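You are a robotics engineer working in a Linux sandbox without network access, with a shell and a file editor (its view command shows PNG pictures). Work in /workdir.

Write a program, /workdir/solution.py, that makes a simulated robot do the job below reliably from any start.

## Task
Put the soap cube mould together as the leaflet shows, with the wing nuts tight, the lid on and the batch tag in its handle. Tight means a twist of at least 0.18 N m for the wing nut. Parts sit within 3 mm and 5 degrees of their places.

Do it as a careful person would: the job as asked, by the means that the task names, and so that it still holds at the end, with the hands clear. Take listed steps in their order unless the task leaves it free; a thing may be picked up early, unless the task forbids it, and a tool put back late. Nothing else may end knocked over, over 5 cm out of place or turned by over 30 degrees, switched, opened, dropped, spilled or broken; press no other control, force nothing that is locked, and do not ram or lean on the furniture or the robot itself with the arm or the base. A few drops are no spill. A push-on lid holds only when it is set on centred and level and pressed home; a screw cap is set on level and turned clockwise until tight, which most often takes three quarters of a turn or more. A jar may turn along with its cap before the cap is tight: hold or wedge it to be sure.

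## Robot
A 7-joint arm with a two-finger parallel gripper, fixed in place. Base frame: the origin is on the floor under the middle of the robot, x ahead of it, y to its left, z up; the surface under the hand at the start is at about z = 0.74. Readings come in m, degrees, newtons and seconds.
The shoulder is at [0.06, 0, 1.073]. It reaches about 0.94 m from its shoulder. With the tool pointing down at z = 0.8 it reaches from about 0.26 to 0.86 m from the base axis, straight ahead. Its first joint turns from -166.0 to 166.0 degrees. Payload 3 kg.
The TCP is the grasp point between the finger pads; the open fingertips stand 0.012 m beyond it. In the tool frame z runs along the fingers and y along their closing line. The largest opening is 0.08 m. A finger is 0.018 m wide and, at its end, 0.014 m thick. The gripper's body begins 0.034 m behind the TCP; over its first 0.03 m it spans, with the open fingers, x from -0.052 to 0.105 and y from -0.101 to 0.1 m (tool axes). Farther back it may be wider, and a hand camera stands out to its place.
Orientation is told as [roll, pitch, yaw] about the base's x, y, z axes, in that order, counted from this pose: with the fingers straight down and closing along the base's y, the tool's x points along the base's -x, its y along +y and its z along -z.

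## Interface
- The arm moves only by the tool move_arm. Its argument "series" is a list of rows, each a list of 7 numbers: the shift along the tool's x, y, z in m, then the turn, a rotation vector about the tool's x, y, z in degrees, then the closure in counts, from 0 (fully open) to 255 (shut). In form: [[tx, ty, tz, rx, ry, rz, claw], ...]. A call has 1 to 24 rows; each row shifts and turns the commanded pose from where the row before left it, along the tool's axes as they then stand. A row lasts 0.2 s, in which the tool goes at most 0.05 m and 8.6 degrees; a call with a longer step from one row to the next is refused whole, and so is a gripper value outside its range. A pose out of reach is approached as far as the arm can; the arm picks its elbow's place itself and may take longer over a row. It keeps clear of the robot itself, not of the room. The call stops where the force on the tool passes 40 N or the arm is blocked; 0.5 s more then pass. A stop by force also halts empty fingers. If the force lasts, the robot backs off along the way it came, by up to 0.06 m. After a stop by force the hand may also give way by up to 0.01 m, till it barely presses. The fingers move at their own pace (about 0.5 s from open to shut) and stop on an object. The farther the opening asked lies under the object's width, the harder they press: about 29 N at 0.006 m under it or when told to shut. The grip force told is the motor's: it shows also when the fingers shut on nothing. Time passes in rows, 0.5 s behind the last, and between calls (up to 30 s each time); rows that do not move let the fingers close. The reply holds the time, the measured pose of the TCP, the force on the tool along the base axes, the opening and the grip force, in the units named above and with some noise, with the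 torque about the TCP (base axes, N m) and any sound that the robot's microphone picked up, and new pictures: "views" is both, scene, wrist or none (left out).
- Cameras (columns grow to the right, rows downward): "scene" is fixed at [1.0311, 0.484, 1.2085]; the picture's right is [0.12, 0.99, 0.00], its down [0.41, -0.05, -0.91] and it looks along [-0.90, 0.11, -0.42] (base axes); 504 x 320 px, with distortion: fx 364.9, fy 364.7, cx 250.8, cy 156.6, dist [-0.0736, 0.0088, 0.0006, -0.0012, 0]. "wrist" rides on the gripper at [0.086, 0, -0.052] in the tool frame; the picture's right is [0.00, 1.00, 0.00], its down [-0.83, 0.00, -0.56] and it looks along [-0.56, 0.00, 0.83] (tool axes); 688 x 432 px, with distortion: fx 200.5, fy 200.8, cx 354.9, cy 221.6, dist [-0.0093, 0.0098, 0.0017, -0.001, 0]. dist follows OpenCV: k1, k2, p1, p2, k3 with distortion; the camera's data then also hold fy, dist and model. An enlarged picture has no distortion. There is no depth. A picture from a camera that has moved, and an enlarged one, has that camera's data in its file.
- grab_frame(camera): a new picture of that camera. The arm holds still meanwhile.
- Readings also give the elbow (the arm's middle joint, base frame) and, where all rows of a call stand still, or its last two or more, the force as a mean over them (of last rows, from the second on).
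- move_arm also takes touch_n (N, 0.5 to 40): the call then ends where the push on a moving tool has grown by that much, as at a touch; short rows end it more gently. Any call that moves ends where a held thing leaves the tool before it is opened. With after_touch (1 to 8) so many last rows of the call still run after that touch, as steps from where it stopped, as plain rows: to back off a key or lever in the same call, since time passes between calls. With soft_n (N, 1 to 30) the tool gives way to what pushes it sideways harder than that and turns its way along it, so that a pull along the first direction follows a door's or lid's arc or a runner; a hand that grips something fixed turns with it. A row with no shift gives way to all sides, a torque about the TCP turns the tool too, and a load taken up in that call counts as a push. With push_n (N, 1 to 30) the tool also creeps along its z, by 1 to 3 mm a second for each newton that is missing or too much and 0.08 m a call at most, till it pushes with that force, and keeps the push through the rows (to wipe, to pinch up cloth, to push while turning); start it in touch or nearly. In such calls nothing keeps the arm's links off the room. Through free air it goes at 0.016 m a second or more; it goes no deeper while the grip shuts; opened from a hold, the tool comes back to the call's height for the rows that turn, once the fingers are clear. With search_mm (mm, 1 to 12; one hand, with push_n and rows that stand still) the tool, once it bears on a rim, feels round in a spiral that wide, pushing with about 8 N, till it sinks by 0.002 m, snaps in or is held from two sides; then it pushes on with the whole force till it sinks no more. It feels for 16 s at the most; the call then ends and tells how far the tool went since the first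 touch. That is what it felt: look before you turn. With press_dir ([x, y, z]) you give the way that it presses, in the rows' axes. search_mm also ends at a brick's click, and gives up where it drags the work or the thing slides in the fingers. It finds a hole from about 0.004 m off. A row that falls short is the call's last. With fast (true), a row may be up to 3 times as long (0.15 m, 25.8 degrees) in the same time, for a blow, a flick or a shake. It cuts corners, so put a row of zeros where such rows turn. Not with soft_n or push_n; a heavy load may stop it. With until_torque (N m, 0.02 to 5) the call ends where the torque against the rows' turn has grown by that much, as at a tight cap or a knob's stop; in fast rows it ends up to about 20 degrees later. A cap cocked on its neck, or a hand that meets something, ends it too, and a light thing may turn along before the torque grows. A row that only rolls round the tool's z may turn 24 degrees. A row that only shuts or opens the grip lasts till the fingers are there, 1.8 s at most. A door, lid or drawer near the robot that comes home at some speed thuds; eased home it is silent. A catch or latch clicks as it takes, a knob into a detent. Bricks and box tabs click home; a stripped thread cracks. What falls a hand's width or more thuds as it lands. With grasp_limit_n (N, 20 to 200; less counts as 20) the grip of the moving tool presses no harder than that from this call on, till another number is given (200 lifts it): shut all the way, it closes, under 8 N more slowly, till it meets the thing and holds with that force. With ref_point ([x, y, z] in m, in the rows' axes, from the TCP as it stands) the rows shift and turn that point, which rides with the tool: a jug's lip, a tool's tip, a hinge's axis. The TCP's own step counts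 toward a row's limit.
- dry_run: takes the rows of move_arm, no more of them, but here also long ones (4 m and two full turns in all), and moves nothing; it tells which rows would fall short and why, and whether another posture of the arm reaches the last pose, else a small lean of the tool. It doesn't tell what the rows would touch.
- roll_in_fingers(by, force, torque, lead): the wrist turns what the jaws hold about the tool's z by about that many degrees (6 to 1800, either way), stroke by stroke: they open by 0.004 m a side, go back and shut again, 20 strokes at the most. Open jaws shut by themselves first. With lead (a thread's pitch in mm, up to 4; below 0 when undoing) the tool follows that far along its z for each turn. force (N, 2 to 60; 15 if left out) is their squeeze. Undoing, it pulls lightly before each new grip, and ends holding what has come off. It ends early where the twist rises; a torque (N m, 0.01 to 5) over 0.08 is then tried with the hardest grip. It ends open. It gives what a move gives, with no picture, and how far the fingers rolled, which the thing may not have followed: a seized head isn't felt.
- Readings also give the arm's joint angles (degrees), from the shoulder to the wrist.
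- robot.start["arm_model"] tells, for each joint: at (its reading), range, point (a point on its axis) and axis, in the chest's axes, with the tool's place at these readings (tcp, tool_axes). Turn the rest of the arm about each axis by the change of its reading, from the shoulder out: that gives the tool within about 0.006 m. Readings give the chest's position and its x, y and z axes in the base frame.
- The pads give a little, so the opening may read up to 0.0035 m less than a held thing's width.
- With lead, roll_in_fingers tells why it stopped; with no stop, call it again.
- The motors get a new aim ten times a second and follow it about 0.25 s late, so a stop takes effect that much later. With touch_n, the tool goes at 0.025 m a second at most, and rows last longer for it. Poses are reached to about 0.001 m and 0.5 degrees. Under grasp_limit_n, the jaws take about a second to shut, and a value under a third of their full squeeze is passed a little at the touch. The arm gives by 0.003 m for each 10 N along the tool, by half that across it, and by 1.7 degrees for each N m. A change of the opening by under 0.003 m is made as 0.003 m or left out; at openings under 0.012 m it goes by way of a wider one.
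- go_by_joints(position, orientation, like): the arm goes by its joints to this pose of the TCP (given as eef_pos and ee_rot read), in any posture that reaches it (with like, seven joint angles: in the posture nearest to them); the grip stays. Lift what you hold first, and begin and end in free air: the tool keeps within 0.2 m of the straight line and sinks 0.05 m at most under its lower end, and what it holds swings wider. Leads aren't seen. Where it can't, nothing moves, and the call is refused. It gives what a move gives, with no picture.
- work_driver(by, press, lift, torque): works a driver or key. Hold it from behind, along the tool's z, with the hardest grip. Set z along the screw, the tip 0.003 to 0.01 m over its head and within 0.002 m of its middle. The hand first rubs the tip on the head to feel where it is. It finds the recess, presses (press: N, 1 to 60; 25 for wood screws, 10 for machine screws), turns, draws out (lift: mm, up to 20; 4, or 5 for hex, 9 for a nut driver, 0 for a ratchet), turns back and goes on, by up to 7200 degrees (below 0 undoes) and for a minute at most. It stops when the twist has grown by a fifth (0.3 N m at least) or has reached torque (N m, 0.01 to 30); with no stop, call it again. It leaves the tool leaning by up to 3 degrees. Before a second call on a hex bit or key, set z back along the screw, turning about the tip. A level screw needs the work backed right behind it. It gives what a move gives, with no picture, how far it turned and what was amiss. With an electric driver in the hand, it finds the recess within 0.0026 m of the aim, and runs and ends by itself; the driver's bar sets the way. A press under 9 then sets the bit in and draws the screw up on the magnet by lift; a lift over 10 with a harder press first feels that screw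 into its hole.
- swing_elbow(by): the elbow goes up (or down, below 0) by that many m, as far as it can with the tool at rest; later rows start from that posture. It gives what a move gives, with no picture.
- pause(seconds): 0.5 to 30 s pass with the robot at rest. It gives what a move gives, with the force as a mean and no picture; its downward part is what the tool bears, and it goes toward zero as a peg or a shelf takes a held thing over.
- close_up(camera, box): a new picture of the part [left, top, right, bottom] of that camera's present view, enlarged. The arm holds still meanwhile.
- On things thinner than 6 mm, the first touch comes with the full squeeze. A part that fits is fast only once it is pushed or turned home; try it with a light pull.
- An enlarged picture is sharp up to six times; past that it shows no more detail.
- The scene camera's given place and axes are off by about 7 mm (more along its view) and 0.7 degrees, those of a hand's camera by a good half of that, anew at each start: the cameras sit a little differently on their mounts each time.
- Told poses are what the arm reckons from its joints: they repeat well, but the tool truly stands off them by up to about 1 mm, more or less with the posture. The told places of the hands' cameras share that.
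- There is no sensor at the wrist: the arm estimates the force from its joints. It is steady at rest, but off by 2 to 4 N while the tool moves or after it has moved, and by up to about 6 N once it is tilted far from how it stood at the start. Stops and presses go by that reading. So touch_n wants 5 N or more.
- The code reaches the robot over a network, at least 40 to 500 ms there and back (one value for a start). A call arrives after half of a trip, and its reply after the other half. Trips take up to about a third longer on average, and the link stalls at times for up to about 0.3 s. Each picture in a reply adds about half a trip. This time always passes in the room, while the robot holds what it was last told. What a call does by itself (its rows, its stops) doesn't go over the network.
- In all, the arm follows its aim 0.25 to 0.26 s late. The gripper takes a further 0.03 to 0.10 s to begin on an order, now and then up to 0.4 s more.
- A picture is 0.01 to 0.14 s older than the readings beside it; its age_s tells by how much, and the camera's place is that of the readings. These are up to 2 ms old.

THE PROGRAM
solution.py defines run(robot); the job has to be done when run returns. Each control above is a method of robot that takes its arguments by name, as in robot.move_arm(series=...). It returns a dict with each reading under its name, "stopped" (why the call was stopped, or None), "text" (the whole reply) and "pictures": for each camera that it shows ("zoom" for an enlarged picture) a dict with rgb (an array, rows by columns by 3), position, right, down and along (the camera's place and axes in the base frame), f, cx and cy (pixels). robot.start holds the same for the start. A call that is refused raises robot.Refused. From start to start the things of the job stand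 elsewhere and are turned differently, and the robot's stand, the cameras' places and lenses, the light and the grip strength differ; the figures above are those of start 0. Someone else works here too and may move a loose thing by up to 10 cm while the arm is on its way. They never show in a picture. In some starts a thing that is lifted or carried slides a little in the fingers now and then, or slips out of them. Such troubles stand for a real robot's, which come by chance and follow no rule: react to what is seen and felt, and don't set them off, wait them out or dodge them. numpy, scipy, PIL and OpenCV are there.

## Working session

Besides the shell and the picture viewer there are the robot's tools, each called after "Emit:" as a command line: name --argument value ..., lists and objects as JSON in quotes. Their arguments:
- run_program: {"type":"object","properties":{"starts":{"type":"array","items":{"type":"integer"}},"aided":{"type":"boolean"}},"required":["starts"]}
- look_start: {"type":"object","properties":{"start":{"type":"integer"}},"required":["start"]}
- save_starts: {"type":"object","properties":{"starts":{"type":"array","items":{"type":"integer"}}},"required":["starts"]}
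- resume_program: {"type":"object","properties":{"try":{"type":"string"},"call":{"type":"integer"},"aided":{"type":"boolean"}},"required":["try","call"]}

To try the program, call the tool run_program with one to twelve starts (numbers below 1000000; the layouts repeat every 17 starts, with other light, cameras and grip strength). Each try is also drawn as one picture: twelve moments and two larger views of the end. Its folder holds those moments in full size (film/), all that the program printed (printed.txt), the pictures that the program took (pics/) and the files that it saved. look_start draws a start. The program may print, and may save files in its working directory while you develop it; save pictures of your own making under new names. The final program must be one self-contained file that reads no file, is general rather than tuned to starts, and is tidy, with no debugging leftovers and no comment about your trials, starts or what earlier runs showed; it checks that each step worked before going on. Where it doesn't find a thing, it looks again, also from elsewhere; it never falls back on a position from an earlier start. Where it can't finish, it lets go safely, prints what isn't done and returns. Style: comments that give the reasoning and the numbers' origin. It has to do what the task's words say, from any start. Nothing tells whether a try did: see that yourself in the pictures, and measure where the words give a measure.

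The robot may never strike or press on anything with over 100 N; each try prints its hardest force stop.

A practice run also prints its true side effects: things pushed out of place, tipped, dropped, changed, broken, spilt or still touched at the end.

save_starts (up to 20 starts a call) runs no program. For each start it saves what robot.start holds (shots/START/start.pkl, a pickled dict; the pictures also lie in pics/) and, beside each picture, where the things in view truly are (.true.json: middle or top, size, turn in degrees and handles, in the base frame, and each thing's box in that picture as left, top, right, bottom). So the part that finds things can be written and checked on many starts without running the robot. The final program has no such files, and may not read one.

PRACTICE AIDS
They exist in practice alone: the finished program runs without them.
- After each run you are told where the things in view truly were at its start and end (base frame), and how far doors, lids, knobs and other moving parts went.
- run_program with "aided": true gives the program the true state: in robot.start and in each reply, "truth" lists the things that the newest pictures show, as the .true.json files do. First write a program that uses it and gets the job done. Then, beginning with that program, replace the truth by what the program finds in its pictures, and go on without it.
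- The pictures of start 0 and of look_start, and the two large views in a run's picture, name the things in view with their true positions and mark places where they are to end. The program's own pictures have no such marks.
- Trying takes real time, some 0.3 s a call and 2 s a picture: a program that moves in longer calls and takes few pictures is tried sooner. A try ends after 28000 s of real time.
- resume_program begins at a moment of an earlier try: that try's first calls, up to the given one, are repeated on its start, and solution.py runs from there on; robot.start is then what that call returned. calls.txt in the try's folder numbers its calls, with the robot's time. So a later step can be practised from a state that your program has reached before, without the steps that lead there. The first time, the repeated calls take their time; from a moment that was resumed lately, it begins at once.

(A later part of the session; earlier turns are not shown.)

```bash
cd /workdir && cat src/i_nuts.py; cat dev/p_fallen.py
```

```text
# ----------------------------------------------------------------------------------------- wing nuts

WING_SPAN, WING_WIDEST, HUB_WIDTH = 0.033, 14.4 * MM, 16.6 * MM  # the span, its height over the foot; the hub
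PITCH = 1.25 * MM  # of an M8 thread
FINGER_END, FINGER_SIDE = 12.3 * MM, 9.3 * MM  # from the TCP
HAND_BODY = draw_hand(0).points[draw_hand(0).points[:, 2] < -0.03]
SWINGS = (0, 30, -30, 60, -60, 90, -90, 120, -120, 150, -150, 180)


class NutGrasp:
    """The tool on a nut that lies any way. The jaws close on the wings' tips or across the hub, and the hand
    leans by `pitch` about their line, to the side where the nut's top leans by `tilt`.

    For the last of the arm's reach, they may come `askew` and take only the nearest 8 mm, which is mostly a wing.
    """

    def __init__(self, nut, on_hub, side, pitch, end, askew=None):
        self.on_hub, self.pitch, self.hull = on_hub, pitch, apply(nut.place, NUT_HULL)
        # Only a grasp along a line of the nut that is about level holds it as it lies.
        slopes = np.degrees(np.arcsin(np.abs(nut.place[2, :2])))
        self.level = slopes[on_hub] <= max(27, slopes.min()) and askew is None
        width, height = (HUB_WIDTH, 6 * MM) if on_hub else (WING_SPAN, WING_WIDEST)
        touched = apply(nut.place, (0, 0, height) + np.outer((-0.5, 0.5), np.eye(3)[on_hub]) * width)
        frame = standing(touched.mean(axis=0), heading(nut.place[:3, on_hub]) + side + (askew or 0))
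        across = apply(inv(frame), self.hull)[:, 1]
        self.frame, self.width = frame @ shift(y=(across.min() + across.max()) / 2), np.ptp(across)
        self.tilt = np.degrees(np.arctan2(frame[:3, 0] @ nut.place[:3, 2], nut.place[2, 2]))
        # The fingers' lowest corner goes 5 mm under what they touch; 3 mm over it the pads' middle is beside that corner.
        deepest = max(touched[:, 2].min() - 5 * MM, self.hull[:, 2].min()) - frame[2, 3]
        slope = np.tan(np.radians(max(pitch, 1)))
        beside = (min(3 * MM / slope, 2 * FINGER_SIDE) - 3 * MM * slope) / 2
        self.tool = (self.frame @ shift(beside, 0, deepest) @ turn('y', pitch) @ shift(-FINGER_SIDE, 0, FINGER_END)
                     @ turn('z', end) @ DOWN)
        if askew is not None:
            sideways, _, depths = apply(inv(self.tool), self.hull).T
            self.tool = self.tool @ shift(z=min(0, depths[np.abs(sideways) < FINGER_SIDE].min(initial=1) + 8 * MM - FINGER_END))

    def carried(self, spot, swing, tipping):
        """The motion that tips nut and tool about the jaws' line, swings them round, and lowers them onto a spot."""
        motion = turn('z', yaw_of(self.frame) + swing) @ turn('y', tipping) @ inv(self.frame)
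        corners = apply(self.tool, [(side * FINGER_SIDE, 0, FINGER_END) for side in (-1, 1)])
        return shift(*spot) @ shift(z=-apply(motion, np.r_[self.hull, corners])[:, 2].min()) @ motion


def nut_grasps(nut, askew=None):
    return [NutGrasp(nut, *choice, askew) for choice in itertools.product((0, 1), (90, -90), range(0, 51, 5), (0, 180))]


class NutFitter:
    """Stands the wing nuts up, starts them on their studs, and runs them down."""
    STROKE = 210       # degrees: half a turn, and the 30 that the open fingers need to reach the wings
    STROKE_START = -170  # the last joint's angle at the start of a stroke; it ends 80 degrees from its other stop
    PLAY = 0.009       # m by which the jaws are wider than a nut that they come down on
    TWIST = 0.4        # N m: the 0.18 asked for, and the 0.2 by which the reading can be off

    def __init__(self, arm, bench):
        self.arm, self.bench = arm, bench
        self.started = None  # the seat whose stud has a nut that isn't tight yet

    # Taking a nut

    def fits_there(self, tool, width, nut):
        around = self.bench.around(nut)
        return (self.bench.ground.headroom(apply(tool, HAND_BODY)) > 3 * MM and hand_gap(tool, width + self.PLAY, around) > 1.5 * MM
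                and Part(WRIST, tool).gap_to(around) > 0 and self.arm.reaches(tool))

    def upright_grasp(self, nut, place, grasp):
        """The tool's pose for taking a nut that stands at this place; None if the hand has no room."""
        tools = (upright(place) @ way @ grasp for way in BOTH_WAYS)
        return max((tool for tool in tools if self.fits_there(tool, WING_SPAN, nut)), key=self.arm.wrist_room, default=None)

    def roomy_spots(self, nut, grasp):
        """Bare spots where this grasp has room however a standing nut is turned; the roomiest come first."""
        ground = self.bench.ground
        best = np.argsort(0.1 * np.linalg.norm(ground.bare - nut.place[:3, 3], axis=1) - np.minimum(ground.room, 0.08))
        roomy = (spot for spot in ground.bare[best[::4]]
                 if all(self.upright_grasp(nut, standing(spot, yaw), grasp) is not None for yaw in range(0, 180, 30)))
        return list(itertools.islice(roomy, 16))

    def plan_righting(self, nut, spots):
        """How to take a nut with the hand leaning one way and set it on its foot leaning the other way.

        Let go at under 50 degrees, a nut falls onto its foot; 25 leaves room for error. One that lies on its
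        wings, at 123 degrees, is too far over for that. It is first laid on its side, and that exactly, or it
        rocks back.
        Returns the grasp, the tool's pose for setting it down, and the spot.
        """
        def miss(grasp, back):
            left = abs(grasp.tilt - grasp.pitch - back)
            return 8 * abs(left - 92) if abs(grasp.tilt) > 108 else left

        def cost(choice):
            grasp, back = choice
            return 0.7 * miss(*choice) + 9 * max(miss(*choice) - 25, 0) + grasp.pitch + 0.6 * abs(back) + 10 * grasp.on_hub

        grasps = [grasp for grasp in nut_grasps(nut) if grasp.level and self.fits_there(grasp.tool, grasp.width, nut)]
        choices = [choice for choice in itertools.product(grasps, range(-45, 51, 5)) if miss(*choice) < 42]
        for (grasp, back), spot, swing in itertools.product(sorted(choices, key=cost), spots, SWINGS):
            setting = grasp.carried(spot, swing, -grasp.pitch - back) @ grasp.tool
            if self.fits_there(setting, grasp.width, nut):
                dbg('  right nut', grasp.width * 1e3, 'tilt', grasp.tilt, 'leans', grasp.pitch, back, 'swing', swing, spot * 1e3)
                return grasp, setting, spot
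        return None

    def plan_shift(self, nut, spots):
        """How to carry a nut, lying as it does, to where the hand has the room and reach to lean far over it."""
        grasps = sorted(nut_grasps(nut), key=lambda grasp: (not grasp.level, grasp.pitch))
        grasps += [grasp for askew in (0, 10, -10, 20, -20, 30, -30, 45) for grasp in nut_grasps(nut, askew)]
        takings = list(itertools.islice((grasp for grasp in grasps if self.fits_there(grasp.tool, grasp.width, nut)), 4))
        leaning = [grasp for grasp in grasps[::-1] if grasp.level and grasp.tilt > 0 and grasp.pitch >= 35]
        for then, spot, swing, grasp in itertools.product(leaning, spots, SWINGS, takings):
            carried = grasp.carried(spot, swing, 0)
            # The nut may settle 10 degrees off.
            later = [shift(*spot) @ turn('z', off) @ shift(*-spot) @ carried @ then.tool for off in (-10, 10)]
            if all(self.fits_there(tool, then.width, nut) for tool in later) and self.fits_there(carried @ grasp.tool, grasp.width, nut):
                dbg('  shift nut', grasp.width * 1e3, 'tilt', grasp.tilt, 'leans', grasp.pitch, 'then', then.pitch, 'swing', swing, spot * 1e3)
                return grasp, carried @ grasp.tool, spot
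        return None

    def grip(self, nut, tool, width):
        """Comes down on a nut until the fingers are there or meet the ground, and lifts it."""
        arm = self.arm
        arm.travel(raised(tool, 0.05), tool)
        arm.jaws(0.06)
        level = standing(apply(nut.place, NUT_MIDDLE[:3, 3]), 0)
        slide = Freedom([nut], (0.002, 0.002, 0, 0, 0, 3), (0.004, 0.004, 0, 0, 0, 8), level)
        fit = Fit([arm.look(level[:3, 3] + 0.03 * np.r_[np.eye(3), -np.eye(3)])], [slide], self.bench.around(nut))
        dbg('  over nut', mmdeg(slide.step), fit.support)
        if fit.support < 0.5:
            raise Trouble('a wing nut is not where it was')
        tool = slide.motion @ tool
        arm.jaws(width + self.PLAY)
        if arm.move(raised(tool, 0.025)):
            raise Trouble('the hand met something over a wing nut')
        if not arm.move(raised(tool, 0.005), speed=0.025, touch_n=6):
            arm.move(tool, speed=0.006, touch_n=6)
        dbg('  at nut', mmdeg(to_step(inv(tool) @ arm.tool)), arm.force)
        arm.grip(width + self.PLAY)
        self.bench.loose.remove(nut)
        arm.move(raised(arm.aim, 0.025), speed=0.04)
        dbg('  lifted', arm.opening * 1e3, arm.force)
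        if arm.opening < MM:
            raise Trouble('the fingers missed the wing nut')

    def move(self, nut, grasp, setting, spot):
        arm = self.arm
        self.grip(nut, grasp.tool, grasp.width)
        arm.travel(raised(setting, 0.02), setting)
        if not arm.move(raised(setting, 0.004), speed=0.025, touch_n=6):
            arm.move(raised(setting, -0.003), speed=0.006, touch_n=5)
        dbg('  set down', mmdeg(to_step(inv(setting) @ arm.tool)), arm.force)
        arm.release()
        arm.move(raised(arm.aim, 0.03), speed=0.06)
        nut = self.bench.measure_nut(spot)
        if nut is None:
            raise Trouble('a wing nut is not where it was set down')
        self.bench.loose.append(nut)

    def take(self, grasp):
        """Lifts a nut that stands on its foot with this grasp; if there is none, one is first set down that way."""
        bench = self.bench
        if not any(part.shape is NUT for part in bench.loose):
            bench.survey(with_nuts=True)
        for _ in range(6):
            nuts = sorted((part for part in bench.loose if part.shape is NUT), key=lambda nut: tilt_of(nut.place))
            for nut in nuts:
                tool = self.upright_grasp(nut, nut.place, grasp) if tilt_of(nut.place) < 5 else None
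                if tool is not None:
                    return self.grip(nut, tool, WING_SPAN)
            plans = ((nut, planner(nut, self.roomy_spots(nut, grasp)))
                     for planner in (self.plan_righting, self.plan_shift) for nut in nuts)
            nut, plan = next(((nut, plan) for nut, plan in plans if plan), (None, None))
            if nut is None:
                raise Trouble('the hand finds no room at a wing nut' if nuts else 'no wing nut was found')
            self.move(nut, *plan)
        raise Trouble('a wing nut would not stand')

    # On the stud

    def plan_start(self, stud):
        """The grasp on the wings' tips, and the yaws through which it can turn the nut on this stud.

        At the end of its reach the hand has to lean outward, which leaves less of a turn.
        """
        yaws = self.arm.bearing(stud[:3, 3]) - np.arange(self.STROKE_START, 100, 6)
        for pitch in (0, 8, 12, 16, 20):
            # The tips lie 10 mm deep on the pads, or as deep as a leaning finger gets over the ground.
            grasp = shift(z=WING_WIDEST) @ turn('y', -pitch) @ shift(z=FINGER_END - (10 - pitch / 8) * MM) @ DOWN
            reached = [yaw for yaw in yaws if self.arm.reaches(standing(stud[:3, 3], yaw) @ shift(z=0.008) @ grasp)]
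            if len(reached) > 16:
                return turn('z', -90) @ grasp, reached[0] + 90, reached[-1] + 90
        raise Trouble('a stud is out of reach')

    def start(self, seat):
        """Sets a nut on its stud and turns it in the grip till the thread has taken."""
        arm, bench = self.arm, self.bench
        grasp, first, last = self.plan_start(bench.base @ seat.place)
        dbg('===== nut', seat.place[:2, 3], 'pitch', tilt_of(grasp @ DOWN), 'yaws', first, last, 't', arm.reply['t'])
        self.take(grasp)
        if not arm.holds(WING_SPAN):
            raise Trouble('the fingers missed the tips of the wings')
        in_hand = inv(grasp)

        def tool_over(base, height, yaw):
            return standing(apply(base @ seat.place, (0, 0, height)), yaw) @ inv(in_hand)

        base, in_hand = bench.bring(NUT, in_hand, inv(bench.base) @ tool_over(bench.base, seat.entry + 0.008, first) @ in_hand)
        dbg('  in hand', mmdeg(to_step(grasp @ in_hand)))
        arm.move(tool_over(base, seat.entry + 0.002, first), speed=0.04, rest=1)
        arm.move(tool_over(base, seat.entry - 0.005, first), speed=0.006, touch_n=6)
        dbg('  on stud', mmdeg(to_step(inv(standing((base @ seat.place)[:3, 3], first)) @ arm.tool @ in_hand)), arm.force)
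        height = (inv(base @ seat.place) @ arm.tool @ in_hand)[2, 3]
        lead = PITCH * (first - last) / 360
        arm.move(tool_over(base, height - 0.0005, first))
        arm.follow([tool_over(base, height - 0.0005 - lead * part, first + part * (last - first))
                    for part in np.linspace(0, 1, round((first - last) / 7))[1:]], rest=1)
        dbg('  turned ', mmdeg(to_step(inv(standing((base @ seat.place)[:3, 3], last)) @ arm.tool @ in_hand)), arm.force, arm.torque)
        dbg('  pull', arm.move(raised(arm.aim, 0.002), rest=2), mmdeg(to_step(inv(standing((base @ seat.place)[:3, 3], last)) @ arm.tool @ in_hand)), arm.force, arm.move(raised(arm.aim, -0.0015), rest=1))
        arm.release()
        arm.move(arm.within_reach(raised(arm.aim, 0.03)), speed=0.08)

    def run_down(self, stud, wings, height):
        """Drives the nut with the open fingers astride its hub, as with a key. True once it takes the full twist."""
        arm = self.arm
        bearing = arm.bearing(stud)

        def tool(height, yaw, lean):
            """The tool leans about the height at which it meets the wings."""
            frame = standing(stud + (0, 0, WING_WIDEST), bearing) @ turn('y', -lean)
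            return frame @ standing((0, 0, height - WING_WIDEST), yaw - bearing) @ DOWN

        # Down, the fingers end over the seated hub; up, they clear the wings of a nut that has just taken.
        down, up = HUB_HEIGHT * MM + FINGER_END, 0.046
        lean = next((lean for lean in range(15) if arm.reaches(tool(down, bearing, lean))), 15)
        last = bearing - self.STROKE_START - self.STROKE
        yaw = last + 50 + (wings - last - 50) % 180
        arm.travel(tool(up, yaw, lean))
        arm.jaws(HUB_WIDTH + 0.0034)
        tight, free_strokes = False, (height - 1.5 * MM) / (PITCH / 2)
        for stroke in range(16):
            if arm.move(tool(down, yaw, lean), speed=0.025, touch_n=8):
                break
            # A stop takes effect 0.25 s late, so the strokes that may meet the bar go slowly.
            if arm.roll(yaw - last, pace=23.5 if stroke < free_strokes else 4, until_torque=self.TWIST):
                # A stop at speed can be a jolt: the twist is tried again slowly, from clear of the wings.
                arm.roll(-10)
                dbg('  free', arm.torque, tool_yaw(arm.tool))
                tight = bool(arm.roll(36, pace=1.5, until_torque=self.TWIST))
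                dbg('  tight', tight, 'stroke', stroke, 'lean', lean, arm.torque, arm.force, tool_yaw(arm.tool), arm.opening * 1e3)
                break
            yaw = last + self.STROKE
            arm.move(tool(down, last + 5, lean), tool(up, last + 5, lean))
            arm.roll(5 - self.STROKE, rest=1)
        arm.move(arm.aim @ turn('z', -8), arm.aim @ turn('z', -8) @ shift(z=-0.03))
        return tight

    def put_in(self, seat):
        bench = self.bench
        if self.started is not seat:
            self.start(seat)
            self.started = seat
        tight = False
        for _ in range(5):
            stud = (bench.base @ seat.place)[:3, 3]
            nut = bench.measure_nut(stud + NUT_MIDDLE[:3, 3], stud[2] + np.array([0, 0.004, 0.008]))
            if nut is None or np.linalg.norm(nut.place[:2, 3] - stud[:2]) > 0.008:
                self.started = None
                raise Trouble('a wing nut has come off its stud')
            # The camera puts a seated nut 0.8 mm high.
            height = nut.place[2, 3] - stud[2] - 0.8 * MM
            if tight and height < MM:
                bench.built.append(Part(NUT, standing(seat.place[:3, 3], yaw_of(inv(bench.base) @ nut.place)), seat.place))
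                return
            tight = self.run_down(np.r_[nut.place[:2, 3], stud[2]], yaw_of(nut.place), height)
        raise Trouble('a wing nut would not come tight')
def likeness(colours, tone, white, tolerance=0.1, shade=0.5):
    red, green, blue = np.moveaxis(np.log((np.array(colours) + 2) / white), -1, 0)
    misfit = ((red - green - tone[0]) ** 2 + (blue - green - tone[1]) ** 2) / tolerance ** 2 + ((green - tone[2]) / shade) ** 2
    return np.exp(-0.5 * misfit).astype(np.float32)

def edge_chart(view, per_mm, blur):
    down, across = np.gradient(cv2.GaussianBlur(view.rgb, None, 0.3 * per_mm), axis=(0, 1))
    doubled = np.sum((across + 1j * down) ** 2, axis=-1) * (per_mm / (np.linalg.norm(view.rgb, axis=-1) + 40)) ** 2
    return ndimage.gaussian_filter(doubled / (np.abs(doubled) + 0.08 ** 2), blur * per_mm).astype(np.complex64)

FLIPS = [np.eye(4), turn('z', 180), turn('x', 180), turn('y', 180)]
def middle_of(shape): return shift(z=shape.size[2] / 2)
LINING = draw_plain('liner', (200, 120, LINER))
FACE_TONES = {**TONES, TAG: (0.13, -0.87, -0.04), LINING: (0, 0, 0), NUT: STEEL}
EW=float(os.environ.get('EW',.012)); BL=float(os.environ.get('BL',1.5))
class Silhouettes:
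    def __init__(self, shape, views, white, known):
        self.shape, self.views, self.charts = shape, views, []
        centre, half = (np.array([(0, 0, 5), (46, 9.5, 13)]) * MM) if shape is LID else (0, shape.size / 2)
        points, normals = [], []
        for axis, side in itertools.product(range(3), (-1, 1)):
            counts = np.where(np.arange(3) == axis, 1, np.minimum(np.ceil(half / (6 * MM)), 8))
            grid = np.array(list(itertools.product(*((2 * np.arange(n) + 1) / n - 1 for n in counts))))
            grid[:, axis] = side
            points.append(centre + grid * half)
            normals.append(np.tile(np.eye(3)[axis] * side * 4 * np.prod(half) / half[axis] / len(grid), (len(grid), 1)))
        self.points, self.normals = np.concatenate(points).astype(np.float32), np.concatenate(normals).astype(np.float32)
        outline = draw_plain('', shape.size / MM, 25) if shape is not LID else shape
        k = 3 if shape is LID else 1
        self.outline, self.along = (outline.points - (0, 0, shape.size[2] / 2))[::k].astype(np.float32), outline.reaches[::k].astype(np.float32)
        tone = np.subtract(FACE_TONES[shape], (0, 0, 0.3))
        for view in views:
            per_mm = view.focal[0] * MM / np.linalg.norm(view.eye - view.ground(view.extent / 2, TABLE + 0.03))
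            like = np.minimum(2 * likeness(cv2.GaussianBlur(view.rgb, None, 0.7), tone, white, 0.09, 0.6), 1)
            explained = np.zeros_like(like)
            for part in known:
                pixels = view.project(part.corners() if part.shape is not BASE else apply(part.place, BASE.points[BASE.points[:, 2] <= 0]))
                if np.abs(pixels).max() < 5 * view.extent[0]:
                    alike = np.linalg.norm(np.subtract(FACE_TONES[part.shape], tone)[:2]) < 0.1
                    cv2.fillConvexPoly(explained, cv2.convexHull(np.rint(pixels).astype(np.int32)), int(alike))
            explained = np.maximum(ndimage.maximum_filter(explained, int(4 * per_mm) + 1), ndimage.grey_opening(ndimage.median_filter(like, 3), int(65 * per_mm)))
            pixels = np.stack(np.meshgrid(*map(np.arange, view.extent)), axis=-1)
            shows = view.shows(pixels)
            chart = (like * (1 - 0.85 * explained) - 0.5 * (1 - like)) * shows
            self.charts.append((view, cv2.GaussianBlur(chart.astype(np.float32), None, 2.5 * per_mm) * shows, edge_chart(view, per_mm, BL) * shows))

    def scores(self, centres, rotations):
        rotations = rotations.as_matrix().astype(np.float32).transpose(0, 2, 1)
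        centres = centres[:, None].astype(np.float32)
        points, outline, normals, total = self.points @ rotations + centres, self.outline @ rotations + centres, self.normals @ rotations, 0
        for view, colours, edges in self.charts:
            def at(chart, pixels):
                column, row = np.clip(np.rint(pixels), 0, view.extent - 1).astype(int).transpose(2, 0, 1)
                return chart[row, column]
            areas = np.maximum(np.sum(normals * unit(view.eye - centres), axis=-1), 0)
            pixels = view.project(outline)
            along = (view.project(outline + self.along @ rotations) - pixels) @ (1, 1j)
            facing = -np.conj(along ** 2) / np.abs(along ** 2 + 1e-9)
            total = total + np.sum(at(colours, view.project(points)) * areas, axis=1) + EW * np.real(facing * at(edges, pixels)) @ np.linalg.norm(self.along, axis=1) / 0.3
        lowest = outline[..., 2].min(axis=1)
        return total / len(self.views) - 0.1 * np.abs(lowest - np.clip(lowest, TABLE, TABLE + 0.085))

    def places(self, count=40):
        rng = np.random.default_rng(0)
        centres = []
        for view, chart, _ in self.charts:
            weights = np.maximum(chart.ravel().astype(float) - 0.1, 1e-9)
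            rows, columns = np.unravel_index(rng.choice(chart.size, 6000 // len(self.views), p=weights / weights.sum()), chart.shape)
            centres.append(view.ground(np.c_[columns, rows], TABLE + rng.uniform(0.005, 0.11, len(rows))))
        centres = np.concatenate(centres)
        n = len(centres)
        rolls = rng.normal(0, 15, n) if self.shape is LID else rng.uniform(0, 180, n)
        rotations = Rotation.from_euler('ZYX', np.c_[rng.uniform(0, 180, n), rng.normal(0, 20, n), rolls], degrees=True)
        scores = self.scores(centres, rotations)
        radii = np.sqrt(np.sum(self.shape.size ** 2) - self.shape.size ** 2) / 2
        for k, reach in enumerate(np.geomspace(0.012, 0.001, 40)):
            best = np.argsort(-scores)[:max(count, int(300 * 0.85 ** k))]
            centres, rotations, scores = centres[best], rotations[best], scores[best]
            parents = np.repeat(np.arange(len(best)), 1200 // len(best))
            steps = rng.normal(0, reach, (len(parents), 6)) * (rng.random((len(parents), 6)) < 0.5)
            steps[::1200 // len(best)] = 0
            centres = centres[parents] + rotations[parents].apply(steps[:, :3] * (1.5, 1, 1))
            rotations = rotations[parents] * Rotation.from_rotvec(steps[:, 3:] / radii)
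            scores = self.scores(centres, rotations)
            fittest = scores.reshape(len(best), -1).argmax(axis=1) + np.arange(len(best)) * (1200 // len(best))
            centres, rotations, scores = centres[fittest], rotations[fittest], scores[fittest]
        found = []
        for index in np.argsort(-scores):
            place = pose(centres[index], rotations[index].as_matrix()) @ inv(middle_of(self.shape))
            corners = apply(place, self.shape.corners())
            if all(np.linalg.norm(corners[:, None] - other, axis=2).min(axis=1).max() > 0.008 for other in found):
                found.append(corners)
                yield place, scores[index]

def _ground(self, pixels, level):
    rays = np.concatenate([(pixels - self.centre) / self.focal, np.ones((*np.shape(pixels)[:-1], 1))], axis=-1) @ self.camera[:3, :3].T
    return self.eye + rays * ((level - self.eye[2]) / np.minimum(rays[..., 2], -0.1))[..., None]
View.ground = _ground

def fit_fallen(shape, place, views, others):
    radii = np.sqrt(np.sum(shape.size ** 2) - shape.size ** 2) / 2
    spread = np.r_[0.004, 0.004, 0.004, np.degrees(0.004 / radii)]
    for search in ((0.008, 0.003, 0.003, 0, 0, 0), None, None):
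        fit = Fit(views, [Freedom([Part(shape, place)], spread, search, place @ middle_of(shape))], others)
        place = fit.place
    return fit

def find_fallen(shape, views, white, known):
    fits = []
    b=[p for p in known if p.shape is BASE][0]; i=known.index(b)
    for place, score in itertools.islice(Silhouettes(shape, views, white, known[i:i+1]+[Part(LINING,b.place)]+known[i+1:]+known[:i]).places(), 4):
        near = nearest_views(views, place, 3)
        for flip in FLIPS[:1 if shape in (BAR, LID, TAG) else 4]:
            fits.append(fit_fallen(shape, place @ middle_of(shape) @ flip @ inv(middle_of(shape)), near, known)); fits[-1].score = score
    return max(fits, key=lambda fit: fit.merit_of(fit.parts))
```

```bash
cd /workdir && sed -n 128,264p src/b_shapes.py; sed -n 1,22p src/c_vision.py
```

```text
        shape.ring((x, 0, WALL_HEIGHT), 4.6)
    return shape


def draw_divider(name, length, crossings, slots_up):
    """A 3 mm plate, 44 mm high, slotted to half its height."""
    shape = Shape(name, (length, 3, 44))
    half = length / 2
    spine, rim = (0, 44) if slots_up else (44, 0)
    throat = rim + (-3 if slots_up else 3)
    shape.block((-half, half), (-1.5, 1.5), (spine, 22))
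    outline = [(half, spine), (-half, spine)]
    for mouth_0, side_0, side_1, mouth_1 in teeth(half, [slot(x) for x in crossings]):
        shape.block((mouth_0, mouth_1), (-1.5, 1.5), (spine, rim))
        outline += [(side_0, 22), (side_0, throat), (mouth_0, rim), (mouth_1, rim), (side_1, throat), (side_1, 22)]
    for y in (-1.5, 1.5):
        shape.loop([(x, y, z) for x, z in outline])
    for x, z in outline:
        if z == 44:
            shape.line((x, -1.5, z), (x, 1.5, z))
    return shape


def draw_plain(name, size, piece=7.0):
    shape = Shape(name, size, piece)
    shape.box(size[0] / 2, size[1] / 2, 0, size[2])
    return shape


def draw_bar():
    shape = draw_plain('clamp bar', (172, 35.8, BAR_HEIGHT))
    for x in (-STUD_Y, STUD_Y):
        shape.ring((x, 0, BAR_HEIGHT), 4.8)
    return shape


def draw_base():
    """Unlike the others it has its origin in its top face, on which the mould is built."""
    shape = Shape('base', (290, 180, STUD_TOP))
    shape.box(144.8, 89.8, -16.5, 0)
    shape.rectangle(100.15, 60.15, LINER)
    for x, y in itertools.product((-STUD_X, STUD_X), (-STUD_Y, STUD_Y)):
        shape.rod(x, y, (0, STUD_TOP - 1), (4, 4))
        shape.ring((x, y, STUD_TOP), 3, 8)
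    return shape


def draw_lid():
    """The pane is clear: it hides nothing, and the ribs under it show."""
    shape = Shape('lid', (209, 160, LID_HEIGHT))
    for z in (RIB_HEIGHT, RIB_HEIGHT + 4):
        shape.rectangle(104.5, 79.9, z)
    for y in (-53.4, 53.4):
        shape.rectangle(98.2, 4.9, RIB_HEIGHT, y)
    shape.box(46, 9.5, RIB_HEIGHT + 4, LID_HEIGHT)
    shape.rectangle(38, 2.65, LID_HEIGHT)
    return shape


def draw_nut():
    shape = Shape('wing nut', (33, 17, 19), piece=3.0)
    shape.rod(0, 0, (0, HUB_HEIGHT), (8.3, 7.5))
    for z, radius in ((0, 8.3), (HUB_HEIGHT, 7.5)):
        shape.ring((0, 0, z), radius, 16)
        shape.ring((0, 0, z), 4.25)
    wing = ((6.7, HUB_HEIGHT), (10.6, 19.0), (14.4, 19.0), (16.5, 14.4), (13.8, 6.2), (8.0, 3.2))
    for side in (-1, 1):
        shape.solid([(side * x, y, z) for x, z in wing for y in (-1.7, 1.7)])
        for (x0, z0), (x1, z1) in zip(wing, wing[1:]):
            shape.line((side * x1, -1.7, z1), (side * x1, 1.7, z1))
            for y in (-1.7, 1.7):
                shape.line((side * x0, y, z0), (side * x1, y, z1))
    return shape


def draw_wrist():
    """All the room that the wrist may take, in the tool's frame: it is 120 mm thick and stands 88 mm off to any side."""
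    shape = Shape('wrist', (0, 0, 0))
    shape.rod(0, 0, (-210, -147), (160, 112))
    shape.ring((0, 0, -147), 112, 24)
    return shape


WRIST = draw_wrist()
BASE = draw_base()
LONG_WALL = draw_long_wall()
SHORT_WALL = draw_wall('short wall', 129.7, 11.7, [slot(y) for y in CROSS_Y], 4.5)
LONG_DIVIDER = draw_divider('long divider', 207, CROSS_X, slots_up=True)
SHORT_DIVIDER = draw_divider('short divider', 130, CROSS_Y, slots_up=False)
BAR = draw_bar()
LID = draw_lid()
TAG = draw_plain('batch tag', (74, 2.2, 50), piece=5.0)
NUT = draw_nut()
RACK = Shape('rack', (0, 0, 0))  # only there to hide a plate's foot, with room for the plate to be off
RACK.block((-130, 130), (-30, 30), (-5, 12.5))


@functools.lru_cache
def draw_hand(opening):
    """The fingers, the body and the camera on its stalk, in the tool's frame; the opening is in mm."""
    shape = Shape('hand', (0, 0, 0))
    inner = opening / 2
    for side in (-1, 1):
        shape.prism((-9.3, 9.3), (side * inner, side * (inner + 14.5)), (-7, 12.3))
        shape.solid([(x, side * (inner + y), z)
                     for x in (-11, 11) for y, z in ((8, -6), (15, -6), (27, -27), (27, -34), (10, -34))])
    shape.prism((-21, 21), (-101, 101), (-42, -34))
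    shape.prism((-32, 32), (-101, 101), (-110, -42))
    shape.prism((-52, -32), (-25, 25), (-110, -45))
    shape.prism((32, 105), (-45, 45), (-90, -38))
    return shape


class Part:
    """A shape at a place. Of a part in the mould, `seat` is the place where it belongs."""

    def __init__(self, shape, place, seat=None):
        self.shape, self.place, self.seat = shape, place, seat

    def corners(self):
        return apply(self.place, self.shape.corners())

    def stands_over(self, point, margin):
        return np.max(ConvexHull(self.corners()[:, :2]).equations @ (*point[:2], 1)) < margin

    def solids(self):
        """The solids as faces (a, b, c, d); inside is where all of a solid's faces give less than zero."""
        return self.shape.solids @ inv(self.place)

    def gap_to(self, others):
        """About the least distance to the other parts."""
        def least(part, solids):
            points = apply(part.place, part.shape.points)
            depths = (points @ solids[..., :3].reshape(-1, 3).T).reshape(len(points), -1, Shape.FACES) + solids[..., 3]
            return depths.max(axis=2).min()

        return min((min(least(self, other.solids()), least(other, self.solids())) for other in others), default=1.0)

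# --------------------------------------------------------------------------- pictures and edge fits

def told_camera(picture):
    axes = np.array([picture['right'], picture['down'], picture['along']]).T
    return pose(picture['position'], Rotation.from_matrix(axes).as_matrix())


class View:
    """A picture with its camera's pose, the tool's pose at the time, and the hand's bulk in it."""

    def __init__(self, picture, camera, tool=None, opening=0.0):
        self.rgb = np.asarray(picture['rgb'], np.float32)
        self.focal = np.array([picture['f'], picture.get('fy', picture['f'])])
        self.centre = np.array([picture['cx'], picture['cy']])
        self.dist = picture.get('dist')
        self.extent = np.array(self.rgb.shape[1::-1])
        self.camera, self.tool = camera, tool
        self.hand = np.zeros((0, Shape.FACES, 4))
        if tool is not None:
            # 1 mm oversize, so that no edge of the hand is taken for a part's.
            solids = Part(draw_hand(round(opening / MM)), tool).solids() - (0, 0, 0, MM)
```

```bash
cd /workdir && cat dev/build.py dev/resume.py dev/x_drop.py dev/x_data.py dev/fl.py dev/dv.py dev/t44.py; cat /tmp/go.sh; ls dev | tr '\n' ' '
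```

```text
"""build.py [extra.py] [--embed name=file.pkl] : dev build (with recorder); build.py --final : clean build"""
import sys,glob,re,base64,zlib,pickle
src=''.join(open(f).read() for f in sorted(glob.glob('/workdir/src/*.py')))
if '--final' in sys.argv:
    out=[l for l in src.split('\n') if not l.strip().startswith('dbg(')]
    src='\n'.join(out).rstrip('\n')+'\n'
else:
    src+='\nimport base64 as _b64, zlib as _zl\nEMB={}\n'
    for f in sys.argv[1:]:
        if '=' in f:
            n,p=f.split('=')
            if ':' in p: p,k=p.split(':'); raw=pickle.load(open(p,'rb'))[int(k)]
            else: raw=open(p,'rb').read()
            src+=f"EMB[{n!r}]=_zl.decompress(_b64.b64decode({base64.b64encode(zlib.compress(raw)).decode()!r}))\n"
        else: src+='\n'+open(f).read()
    src+=open('/workdir/dev/rec.py').read()
compile(src,'solution.py','exec'); open('/workdir/solution.py','w').write(src)
"""resume.py RUN CALL [extra.py] : builds a solution that goes on from a saved state (CALL must be a key of states.pkl; without CALL lists them)"""
import sys,glob,pickle,subprocess
d=sorted(glob.glob(f'/workdir/runs/{sys.argv[1]}*'))[0]; S=pickle.load(open(d+'/states.pkl','rb'))
if len(sys.argv)<3: print({k:pickle.loads(v)['left'] for k,v in S.items()}); sys.exit()
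pickle.dump(pickle.load(open(d+'/rec.pkl','rb'))[0][2],open('/tmp/st.pkl','wb'))
subprocess.run(['python3','/workdir/dev/build.py','start=/tmp/st.pkl',f'state={d}/states.pkl:{sys.argv[2]}','/workdir/dev/x_boot.py',*sys.argv[3:]])
def drop_on_way(arm,target,f,speed=.2):
    arm.rise(); a=arm.aim; b=arm.overhead(target); d=b[:3,3]-a[:3,3]
    dy=np.clip(wrap(tool_yaw(b)-tool_yaw(a)),-arm.wrist_room(a)+10,arm.wrist_room(a)-10)
    P=lambda u: arm.within_reach(shift(*(a[:3,3]+u*d))@turn('z',u*dy)@pose(rotation=a[:3,:3]))
    n=int(max(3,np.linalg.norm(d)/(.2*speed),abs(dy)/7)); path=[P((k+1)/n) for k in range(n)]
    steps=[to_step(inv(p)@q) for p,q in zip([a,*path],path)][:24]; k=int(f*len(steps))
    op=int(round(255*(1-(arm.opening+.02)/.08)))
    r=arm.call('move_arm',series=[[*map(float,s),arm.claw if i<k else op] for i,s in enumerate(steps)])
    arm.claw=op; arm._read(r); arm.aim=arm.tool; arm.load=None; dbg('INJECTED DROP',round(f,2))
def run(robot):
    arm=Arm(robot); bench=Bench(arm); todo=[*WALLS_AND_DIVIDERS,*BARS,*LID_AND_TAG]
    rng=np.random.default_rng(int(abs(arm.tool[0,3])*1e4))
    arm.unhook(); bench.find_base(); bench.calibrate(); bench.survey()
    k=PLAN[min(PLAN,key=lambda x:np.linalg.norm(np.array(x)-arm.model['tcp'][:2]))]
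    work(arm,bench,todo[:k]); B=Builder(arm,bench); rest=todo[k:]; done=[]
    for shape in dict.fromkeys([rest[0].shape]+[[LONG_WALL,SHORT_WALL,LONG_DIVIDER,SHORT_DIVIDER,BAR,LID,TAG][i] for i in rng.permutation(7)]):
        seat=next((s for s in rest if s.shape is shape),None)
        if seat is None or len(done)>=4: continue
        try:
            target=bench.base@seat.place; part=min((p for p in bench.loose if p.shape is shape),key=lambda p:(-round(p.place[2,3]/.009),distance(p.place,target)))
            grasp,way=plan(arm,part,target,seat.ways,seat.entry,bench.around(part)); B.take(part,grasp); bench.loose.remove(part)
            drop_on_way(arm,target@way@grasp.tool,rng.uniform(.05,1)); done.append(shape.name); dbg('dropped',shape.name)
        except Trouble as e: dbg('fail',shape.name,e); let_go(arm)
    arm.jaws(.08); dbg(save_state(arm,bench,todo)); truth=[]
    _c=arm.call
    def call(c,**a):
        r=_c(c,**a)
        if c=='close_up':
            t=r.get('truth',[]); truth.extend(t['things'] if isinstance(t,dict) else t)
        return r
    arm.call=call
    V=bench.look_round()+bench.look_round(); pk=lambda V:[(v.ordinal,v.tool,v.camera,v._o) for v in V]
    T=list({(t['name'],tuple(np.round(t['centre'],2))):t for t in truth}.values()); close=[]
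    known=[p.place@np.r_[0,0,p.shape.size[2]/2,1] for p in bench.around()]
    for t in T:
        if t['name'] in ('wing nut','cube mould base') or min(np.linalg.norm(q[:3]-t['centre']) for q in known)<.008: continue
        c=np.array(t['centre']); W=[]; dbg('FALLEN',t)
        for side in (-60,0,60):
            with contextlib.suppress(Trouble):
                arm.travel(arm.viewpoint(c,arm.bearing(c)+side,.3,slant=28 if side else 5,lean=0 if side else 15)); W.append(arm.look(c+.15*np.r_[np.eye(3)[:2],-np.eye(3)[:2]]))
        close.append((t,pk(W)))
    _pk.dump(dict(views=pk(V),close=close,truth=T,dropped=done),open('fallen.pkl','wb'))
PLAN={(0.281, 0.407): 0, (0.136, 0.409): 0, (-0.073, 0.396): 2, (0.259, 0.477): 2, (-0.075, 0.408): 4, (0.142, 0.508): 4, (0.146, 0.354): 6, (0.15, 0.407): 6, (0.177, 0.369): 8, (0.133, 0.413): 10}
exec(open('/workdir/dev/dv.py').read())
def fallen(run):
    d=pickle.load(open(rundir(run)+'/fallen.pkl','rb')); mk=lambda L:[View(nth(run,o),c,t,op) for o,t,c,op in L]
    S=pickle.load(open(rundir(run)+'/states.pkl','rb')); arm,bench,L=restore(run,max(S))
    return arm,bench,mk(d['views']),[(t,mk(W)) for t,W in d['close']],d
import sys,pickle,glob,json,time,os
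for f in sorted(glob.glob('/workdir/src/*.py')): exec(compile(open(f).read(),f,'exec'))
from PIL import Image, ImageDraw
np.set_printoptions(precision=2,suppress=True,linewidth=170)
MT=pose((.086,-.0016,-.0518),Rotation.from_matrix(np.array([[0,1,0],[-.827,0,-.5622],[-.5622,0,.827]]).T).as_matrix())
def overlay(view,things,others=(),scale=2,crop=False,hand=False,gain=1.):
    im=cv2.resize(np.clip(view.rgb*gain,0,255).astype(np.uint8),None,fx=scale,fy=scale,interpolation=cv2.INTER_CUBIC)
    if hand and len(view.hand):
        u,v=np.meshgrid(np.arange(0,view.extent[0],4),np.arange(0,view.extent[1],4)); uv=np.c_[u.ravel(),v.ravel()]
        P=apply(view.camera,np.c_[(uv-view.centre)/view.focal,np.ones(len(uv))])
        for q in uv[view.hidden(P,view.hand)]: cv2.circle(im,tuple(int(a) for a in (q+.5)*scale),1,(255,0,255),-1)
    e=Edges(view,things,others,.001) if things else None
    if e is not None and len(e.points):
        g,w=e.match(np.zeros(len(e.points)),np.hypot(1,.4*MM/e.pixel_size))
        for p,n,ww in zip(e.pixels,e.normals,w):
            t=np.array([n[1],-n[0]])*2.5/scale; a=((p-t+.5)*scale-.5)*16; b=((p+t+.5)*scale-.5)*16
            cv2.line(im,tuple(int(x) for x in a),tuple(int(x) for x in b),(0,255,0) if ww>.5 else (255,255,0) if ww>.15 else (255,0,0),1,cv2.LINE_AA,4)
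        if crop:
            lo=np.maximum((e.pixels.min(0)-15)*scale,0).astype(int); hi=((e.pixels.max(0)+15)*scale).astype(int); im=im[lo[1]:hi[1],lo[0]:hi[0]]
    return im
def sheet(ims,out='/workdir/m1.png',width=1500,labels=None):
    x=y=h=0; pos=[]
    for i in ims:
        if x+i.shape[1]>width and x>0: x=0;y+=h+3;h=0
        pos.append((x,y)); x+=i.shape[1]+3; h=max(h,i.shape[0])
    W=Image.new('RGB',(max(p[0]+i.shape[1] for p,i in zip(pos,ims)),y+h)); d=ImageDraw.Draw(W)
    for k,(p,i) in enumerate(zip(pos,ims)):
        W.paste(Image.fromarray(np.ascontiguousarray(i).astype(np.uint8)),p)
        if labels: d.text((p[0]+2,p[1]+2),str(labels[k]),fill=(255,255,0))
    W.save(out)
def mmdeg(step): return np.array(step)*[1e3,1e3,1e3,1,1,1]
def dbg(*a): print(*a)
def load(run,idx):
    "picture dict of call idx in a run folder"
    f=glob.glob(f'/workdir/runs/{run}/pics/{idx:03d}_*.json')[-1]; d=json.load(open(f)); d['rgb']=np.array(Image.open(f[:-5]+'.png').convert('RGB')); return d
def zooms(run): return [int(os.path.basename(f)[:3]) for f in sorted(glob.glob(f'/workdir/runs/{run}/pics/*_zoom.json'))]
def pics(run): return [int(os.path.basename(f)[:3]) for f in sorted(glob.glob(f'/workdir/runs/{run}/pics/*.json'))]
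SHN={s.name:s for s in (BASE,LONG_WALL,SHORT_WALL,LONG_DIVIDER,SHORT_DIVIDER,BAR,LID,TAG,NUT)}
def rundir(run): return sorted(glob.glob(f'/workdir/runs/{run}*'))[0]
def nth(run,k):
    f=sorted(glob.glob(rundir(run)+'/pics/*_zoom.json'),key=lambda f:int(os.path.basename(f).split('_')[0]))[k]; d=json.load(open(f)); d['rgb']=np.array(Image.open(f[:-5]+'.png').convert('RGB')); return d
def fits(run): return pickle.load(open(rundir(run)+'/fits.pkl','rb'))
def refit(run,k):
    "views, freedoms, others of a recorded fit"
    f=fits(run)[k]; P=[Part(SHN[n],p) for n,p in f['parts']]; V=[View(nth(run,o),c,t,op) for o,c,t,op in f['views']]
    return V,[Freedom([P[i] for i in idx],sp,se,pv,None if v is None else V[v]) for idx,sp,se,pv,v,_ in f['freedoms']],[Part(SHN[n],p) for n,p in f['others']]
def show_fit(fit,scale=1.5,gain=1.2,crop=False):
    return [overlay(v,[Part(p.shape,fit.place_of(p,v)) for p in fit.parts],fit.others,scale=scale,gain=gain,crop=crop) for v in fit.views]
SURVEY={s:(f'013_start{s}' if s in (1,2,5,6,7) else f'014_start{s}') for s in range(17)}
def survey(s):
    run=SURVEY[s]; d=pickle.load(open(rundir(run)+'/survey.pkl','rb'))
    d['views']=[View(nth(run,o),c,t,op) for o,t,c,op in d['views']]; return d
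SH={'long mould wall':LONG_WALL,'short mould wall':SHORT_WALL,'long divider':LONG_DIVIDER,'short divider':SHORT_DIVIDER,'clamp bar':BAR,'mould lid':LID,'batch tag':TAG,'wing nut':NUT}
def true_parts(s):
    th={}
    for t in survey_truth(s): th[(t['name'],tuple(t['centre']))]=t
    for c in ('scene','wrist'):
        for t in json.load(open(f'/workdir/shots/{s}/pics/000_{c}.true.json'))['things']: th[(t['name'],tuple(t['centre']))]=t
    out=[]
    for t in th.values():
        if t['name'] in SH:
            sh=SH[t['name']]; p=Part(sh,standing(np.array(t['centre'])-(0,0,sh.size[2]/2),t['yaw']-(90 if sh is BAR else 0))); p.t=t
            if not any(q.shape is sh and distance(q.place,p.place)<.003 for q in out): out.append(p)
    return out
def survey_truth(s): return pickle.load(open(rundir(SURVEY[s])+'/survey.pkl','rb'))['truth']
class _R: pass
def restore(run,call):
    "arm, bench (as saved at that call) and the call log"
    d=rundir(run); L=pickle.load(open(d+'/rec.pkl','rb')); r=_R(); r.start=L[0][2]
    for p,sh in zip(('wrist','scene'),((432,688,3),(320,504,3))): r.start['pictures'][p]['rgb']=np.zeros(sh)
    arm=Arm(r); s=pickle.loads(pickle.load(open(d+'/states.pkl','rb'))[call]); arm.mount,arm.room_camera=s['mount'],s['room']
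    bench=Bench(arm); bench.base=s['base']; bench.mat=raised(s['base'],-.02); bench.white=s['white']; bench.built=[Part(SHN[n],p,q) for n,p,q in s['built']]; bench.loose=[Part(SHN[n],p) for n,p in s['loose']]
    return arm,bench,L
def views_of(run,arm,L,a,b,camera='wrist'):
    out=[]; w=.08
    for i,(n,k,r) in enumerate(L[:b+1]):
        w=r.get('gripper_width',w)
        if i>=a and n=='close_up' and k['camera']==camera:
            p=nth(run,r['pictures']['zoom']['ordinal'])
            if camera=='wrist': t=told_camera(p)@inv(arm.told_mount); out.append(View(p,t@arm.mount,t,w))
            else: out.append(View(p,arm.room_camera))
    return out
exec(open('/workdir/dev/fl.py').read()); exec(open('/workdir/dev/p_fallen.py').read())
ims=[];lab=[]
for run in sorted(glob.glob('/workdir/runs/049*')+glob.glob('/workdir/runs/050*')):
    run=os.path.basename(run); arm,bench,V,C,d=fallen(run)
    for t,W in C:
        if t['name'] not in sys.argv[1].split(',') or not W: continue
        c=np.array(t['centre']); sh=SH[t['name']]; t0=time.time()
        views=W if sys.argv[2]=='close' else V[:5]
        f=find_fallen(sh,views,bench.white,bench.around()); p=f.place@middle_of(sh)
        print(run[4:],sh.name,'err',((p[:3,3]-c)*1e3).round(),'tilt %.0f/%d'%(tilt_of(p),t['tilt']),'sup %.2f score %.0f  %.0fs'%(f.support,f.score*1e6,time.time()-t0),flush=True)
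        v=W[len(W)//2]; im=overlay(v,[Part(sh,f.place)],bench.around(),scale=1,gain=1.2)
        q=v.project(c); r=(sh.size[0]/2+.03)*v.focal[0]/np.linalg.norm(v.eye-c)
        ims.append(cv2.warpAffine(im,np.array([[148/r,0,148-q[0]*148/r],[0,148/r,130-q[1]*148/r]]),(296,260),flags=cv2.INTER_CUBIC)); lab.append(run[4:]+f" {t['tilt']}")
sheet(ims,labels=lab,out=sys.argv[3])
cd /workdir; export OMP_NUM_THREADS=1 OPENBLAS_NUM_THREADS=1
python3 dev/t44.py "batch tag,clamp bar,mould lid" $1 m1.png > /tmp/a.txt 2>&1 & python3 dev/t44.py "long mould wall,short mould wall,long divider,short divider" $1 m2.png > /tmp/b.txt 2>&1; wait; cat /tmp/a.txt /tmp/b.txt | sort -k2,3 | sed 's/start//;s/  */ /g'
build.py dims.py dv.py ev.py fl.py lib0.py log.py m0.npy meas.py p_fallen.py reach.py rec.py rep.py resume.py s011.pkl sf.py show.py spots.pkl sub.py t1.py t10.py t11.py t12.py t13.py t14.py t15.py t16.py t17.py t18.py t19.py t2.py t20.py t21.py t22.py t23.py t24.py t25.py t26.py t27.py t28.py t3.py t30.py t31.py t32.py t33.py t34.py t35.py t36.py t37.py t38.py t39.py t4.py t40.py t41.py t42.py t43.py t44.py t45.py t46.py t5.py t6.py t7.py t8.py t9.py x_aided.py x_boot.py x_data.py x_drift.py x_drop.py x_fly.py x_mast.py x_n.py x_prec.py x_survey.py x_t.py x_t1.py x_wall.py 
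```

```bash
cd /workdir && cat dev/t37.py | head -40; python3 dev/t37.py 051 2>&1 | cut -c1-170 | head -60; for s in 91 95; do grep -n "long divider" -A2 runs/051_start$s/dbg.txt | head -8 | cut -c1-200; done
```

```text
import glob,re,numpy as np
import sys
for d in sorted(x for a in sys.argv[1:] for x in glob.glob(f'/workdir/runs/{a}*')):
    out=[]; cur=None; n=0; call=None
    for l in open(d+'/dbg.txt'):
        if '=====' in l: cur=''.join(w[0] for w in l.split('=====')[1].split('grasp')[0].split('[')[0].split()); call=None
        if 'lifted' in l: call='armed'; n+=1; best=None
        m=re.match(r'\[(\d+)\|\d+\]   mould \[.*\] ([\d.]+) \| part \[(.*)\] ([\d.]+)',l)
        if m and call:
            if call=='armed': call=m[1]
            if m[1]==call:
                v=np.array(m[3].split(),float)
                if best is None or float(m[4])>best[0]+.03: best=(float(m[4]),v,m[2])
                continue
        if call and call!='armed' and best:
            v=best[1]
            if np.abs(v[[0,2]]).max()>1.6 or abs(v[4])>1.5: out.append(f'{cur}@{call}({v[0]:.0f},{v[2]:.0f},{v[4]:.0f}deg s{best[0]})')
            if cur=='l': out.append(f'[lid {best[2]}]')
            call=None
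        if 'left the tool' in l and re.search(r' 0\.0$',l.strip()): out.append(f'DROP:{cur}@{l[1:l.index("|")]}')
    print(d.split('/')[-1],n,*out)
051_start85 15 sd@229(1,1,-8deg s0.9) DROP:cb@332 DROP:cb@388 DROP:cb@449
051_start86 20 cb@369(-0,4,0deg s0.88) [lid 0.56]
051_start87 24 DROP:sw@151 ld@242(2,3,1deg s0.82) sd@346(2,-1,0deg s0.88) DROP:cb@454 [lid 0.62]
051_start88 25 lw@67(0,2,0deg s0.88) DROP:n@693 [lid 0.55]
051_start89 19 sw@160(0,5,-0deg s0.84) sd@241(1,8,-3deg s0.87) sd@268(1,1,-4deg s0.87) cb@376(1,4,-0deg s0.9) [lid 0.58] bt@863(1,2,-0deg s0.91)
051_start90 22 sd@321(-0,2,0deg s0.88) [lid 0.55]
051_start91 7 DROP:lw@90 DROP:ld@226
051_start92 12 ld@207(1,3,-9deg s0.66) sd@238(-2,12,6deg s0.89) sd@265(1,0,-4deg s0.91) DROP:cb@367
051_start93 22 DROP:sw@126 sd@271(2,5,-12deg s0.88) sd@325(0,5,-0deg s0.9) cb@402(0,3,0deg s0.89) n@513(0,-2,3deg s0.61) DROP:n@1024
051_start94 22 sw@126(0,4,-0deg s0.86) DROP:ld@176 sd@343(-0,2,-0deg s0.88) n@712(2,-0,-0deg s0.6) DROP:n@815 [lid 0.66] bt@968(-0,2,0deg s0.94)
051_start95 8 DROP:ld@208 ld@268(4,-6,-5deg s0.39)
051_start96 20 [lid 0.55]
74:[216|121] ===== long divider grasp -64 -12 4 yaw 179 way 0.0 t 315.5
75-[220|122]   part  [-0.5   0.18 -0.08  0.01  0.07 -0.  ] 0.85 0.82 128
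76-[225|122]   lifted 2.7 [ 2.6 -1.8  0.9] [ 0.17  0.25 -0.19]
--
81:[248|151] PRINT no grasp on the long divider is within reach; looking again
82-[251|158]   mould again [ 0.24 -0.06 -0.41  0.13 -0.   -0.  ] [np.float64(0.85), np.float64(0.85), np.float64(0.34), np.float64(0.85), np.float64(0.44), np.float64(0.28), np.float64(0.42)]
83:[266|187] survey 5 views, missing ['long divider', 'wing nut']
84-[284|205] survey 11 views, missing ['wing nut']
66:[171|73] ===== long divider grasp -80 -4 4 yaw 180 way 0.0 t 303.1
67-[175|74]   part  [-0.28  0.43 -0.4  -0.17  0.02 -0.03] 0.87 0.83 103
68-[180|74]   lifted 2.4 [ 2.3  0.7 -0.4] [-0.17  0.28  0.1 ]
--
79:[198|81] ===== long divider grasp -80 -16 12 yaw 177 way 0.0 t 344.7
80-[202|82]   part  [-0.58 -0.   -0.23 -0.33  0.05 -0.14] 0.87 0.82 128
81-[207|82]   lifted 4.9 [ 2.3 -0.3 -1.2] [-0.02  0.3  -0.09]
--
```

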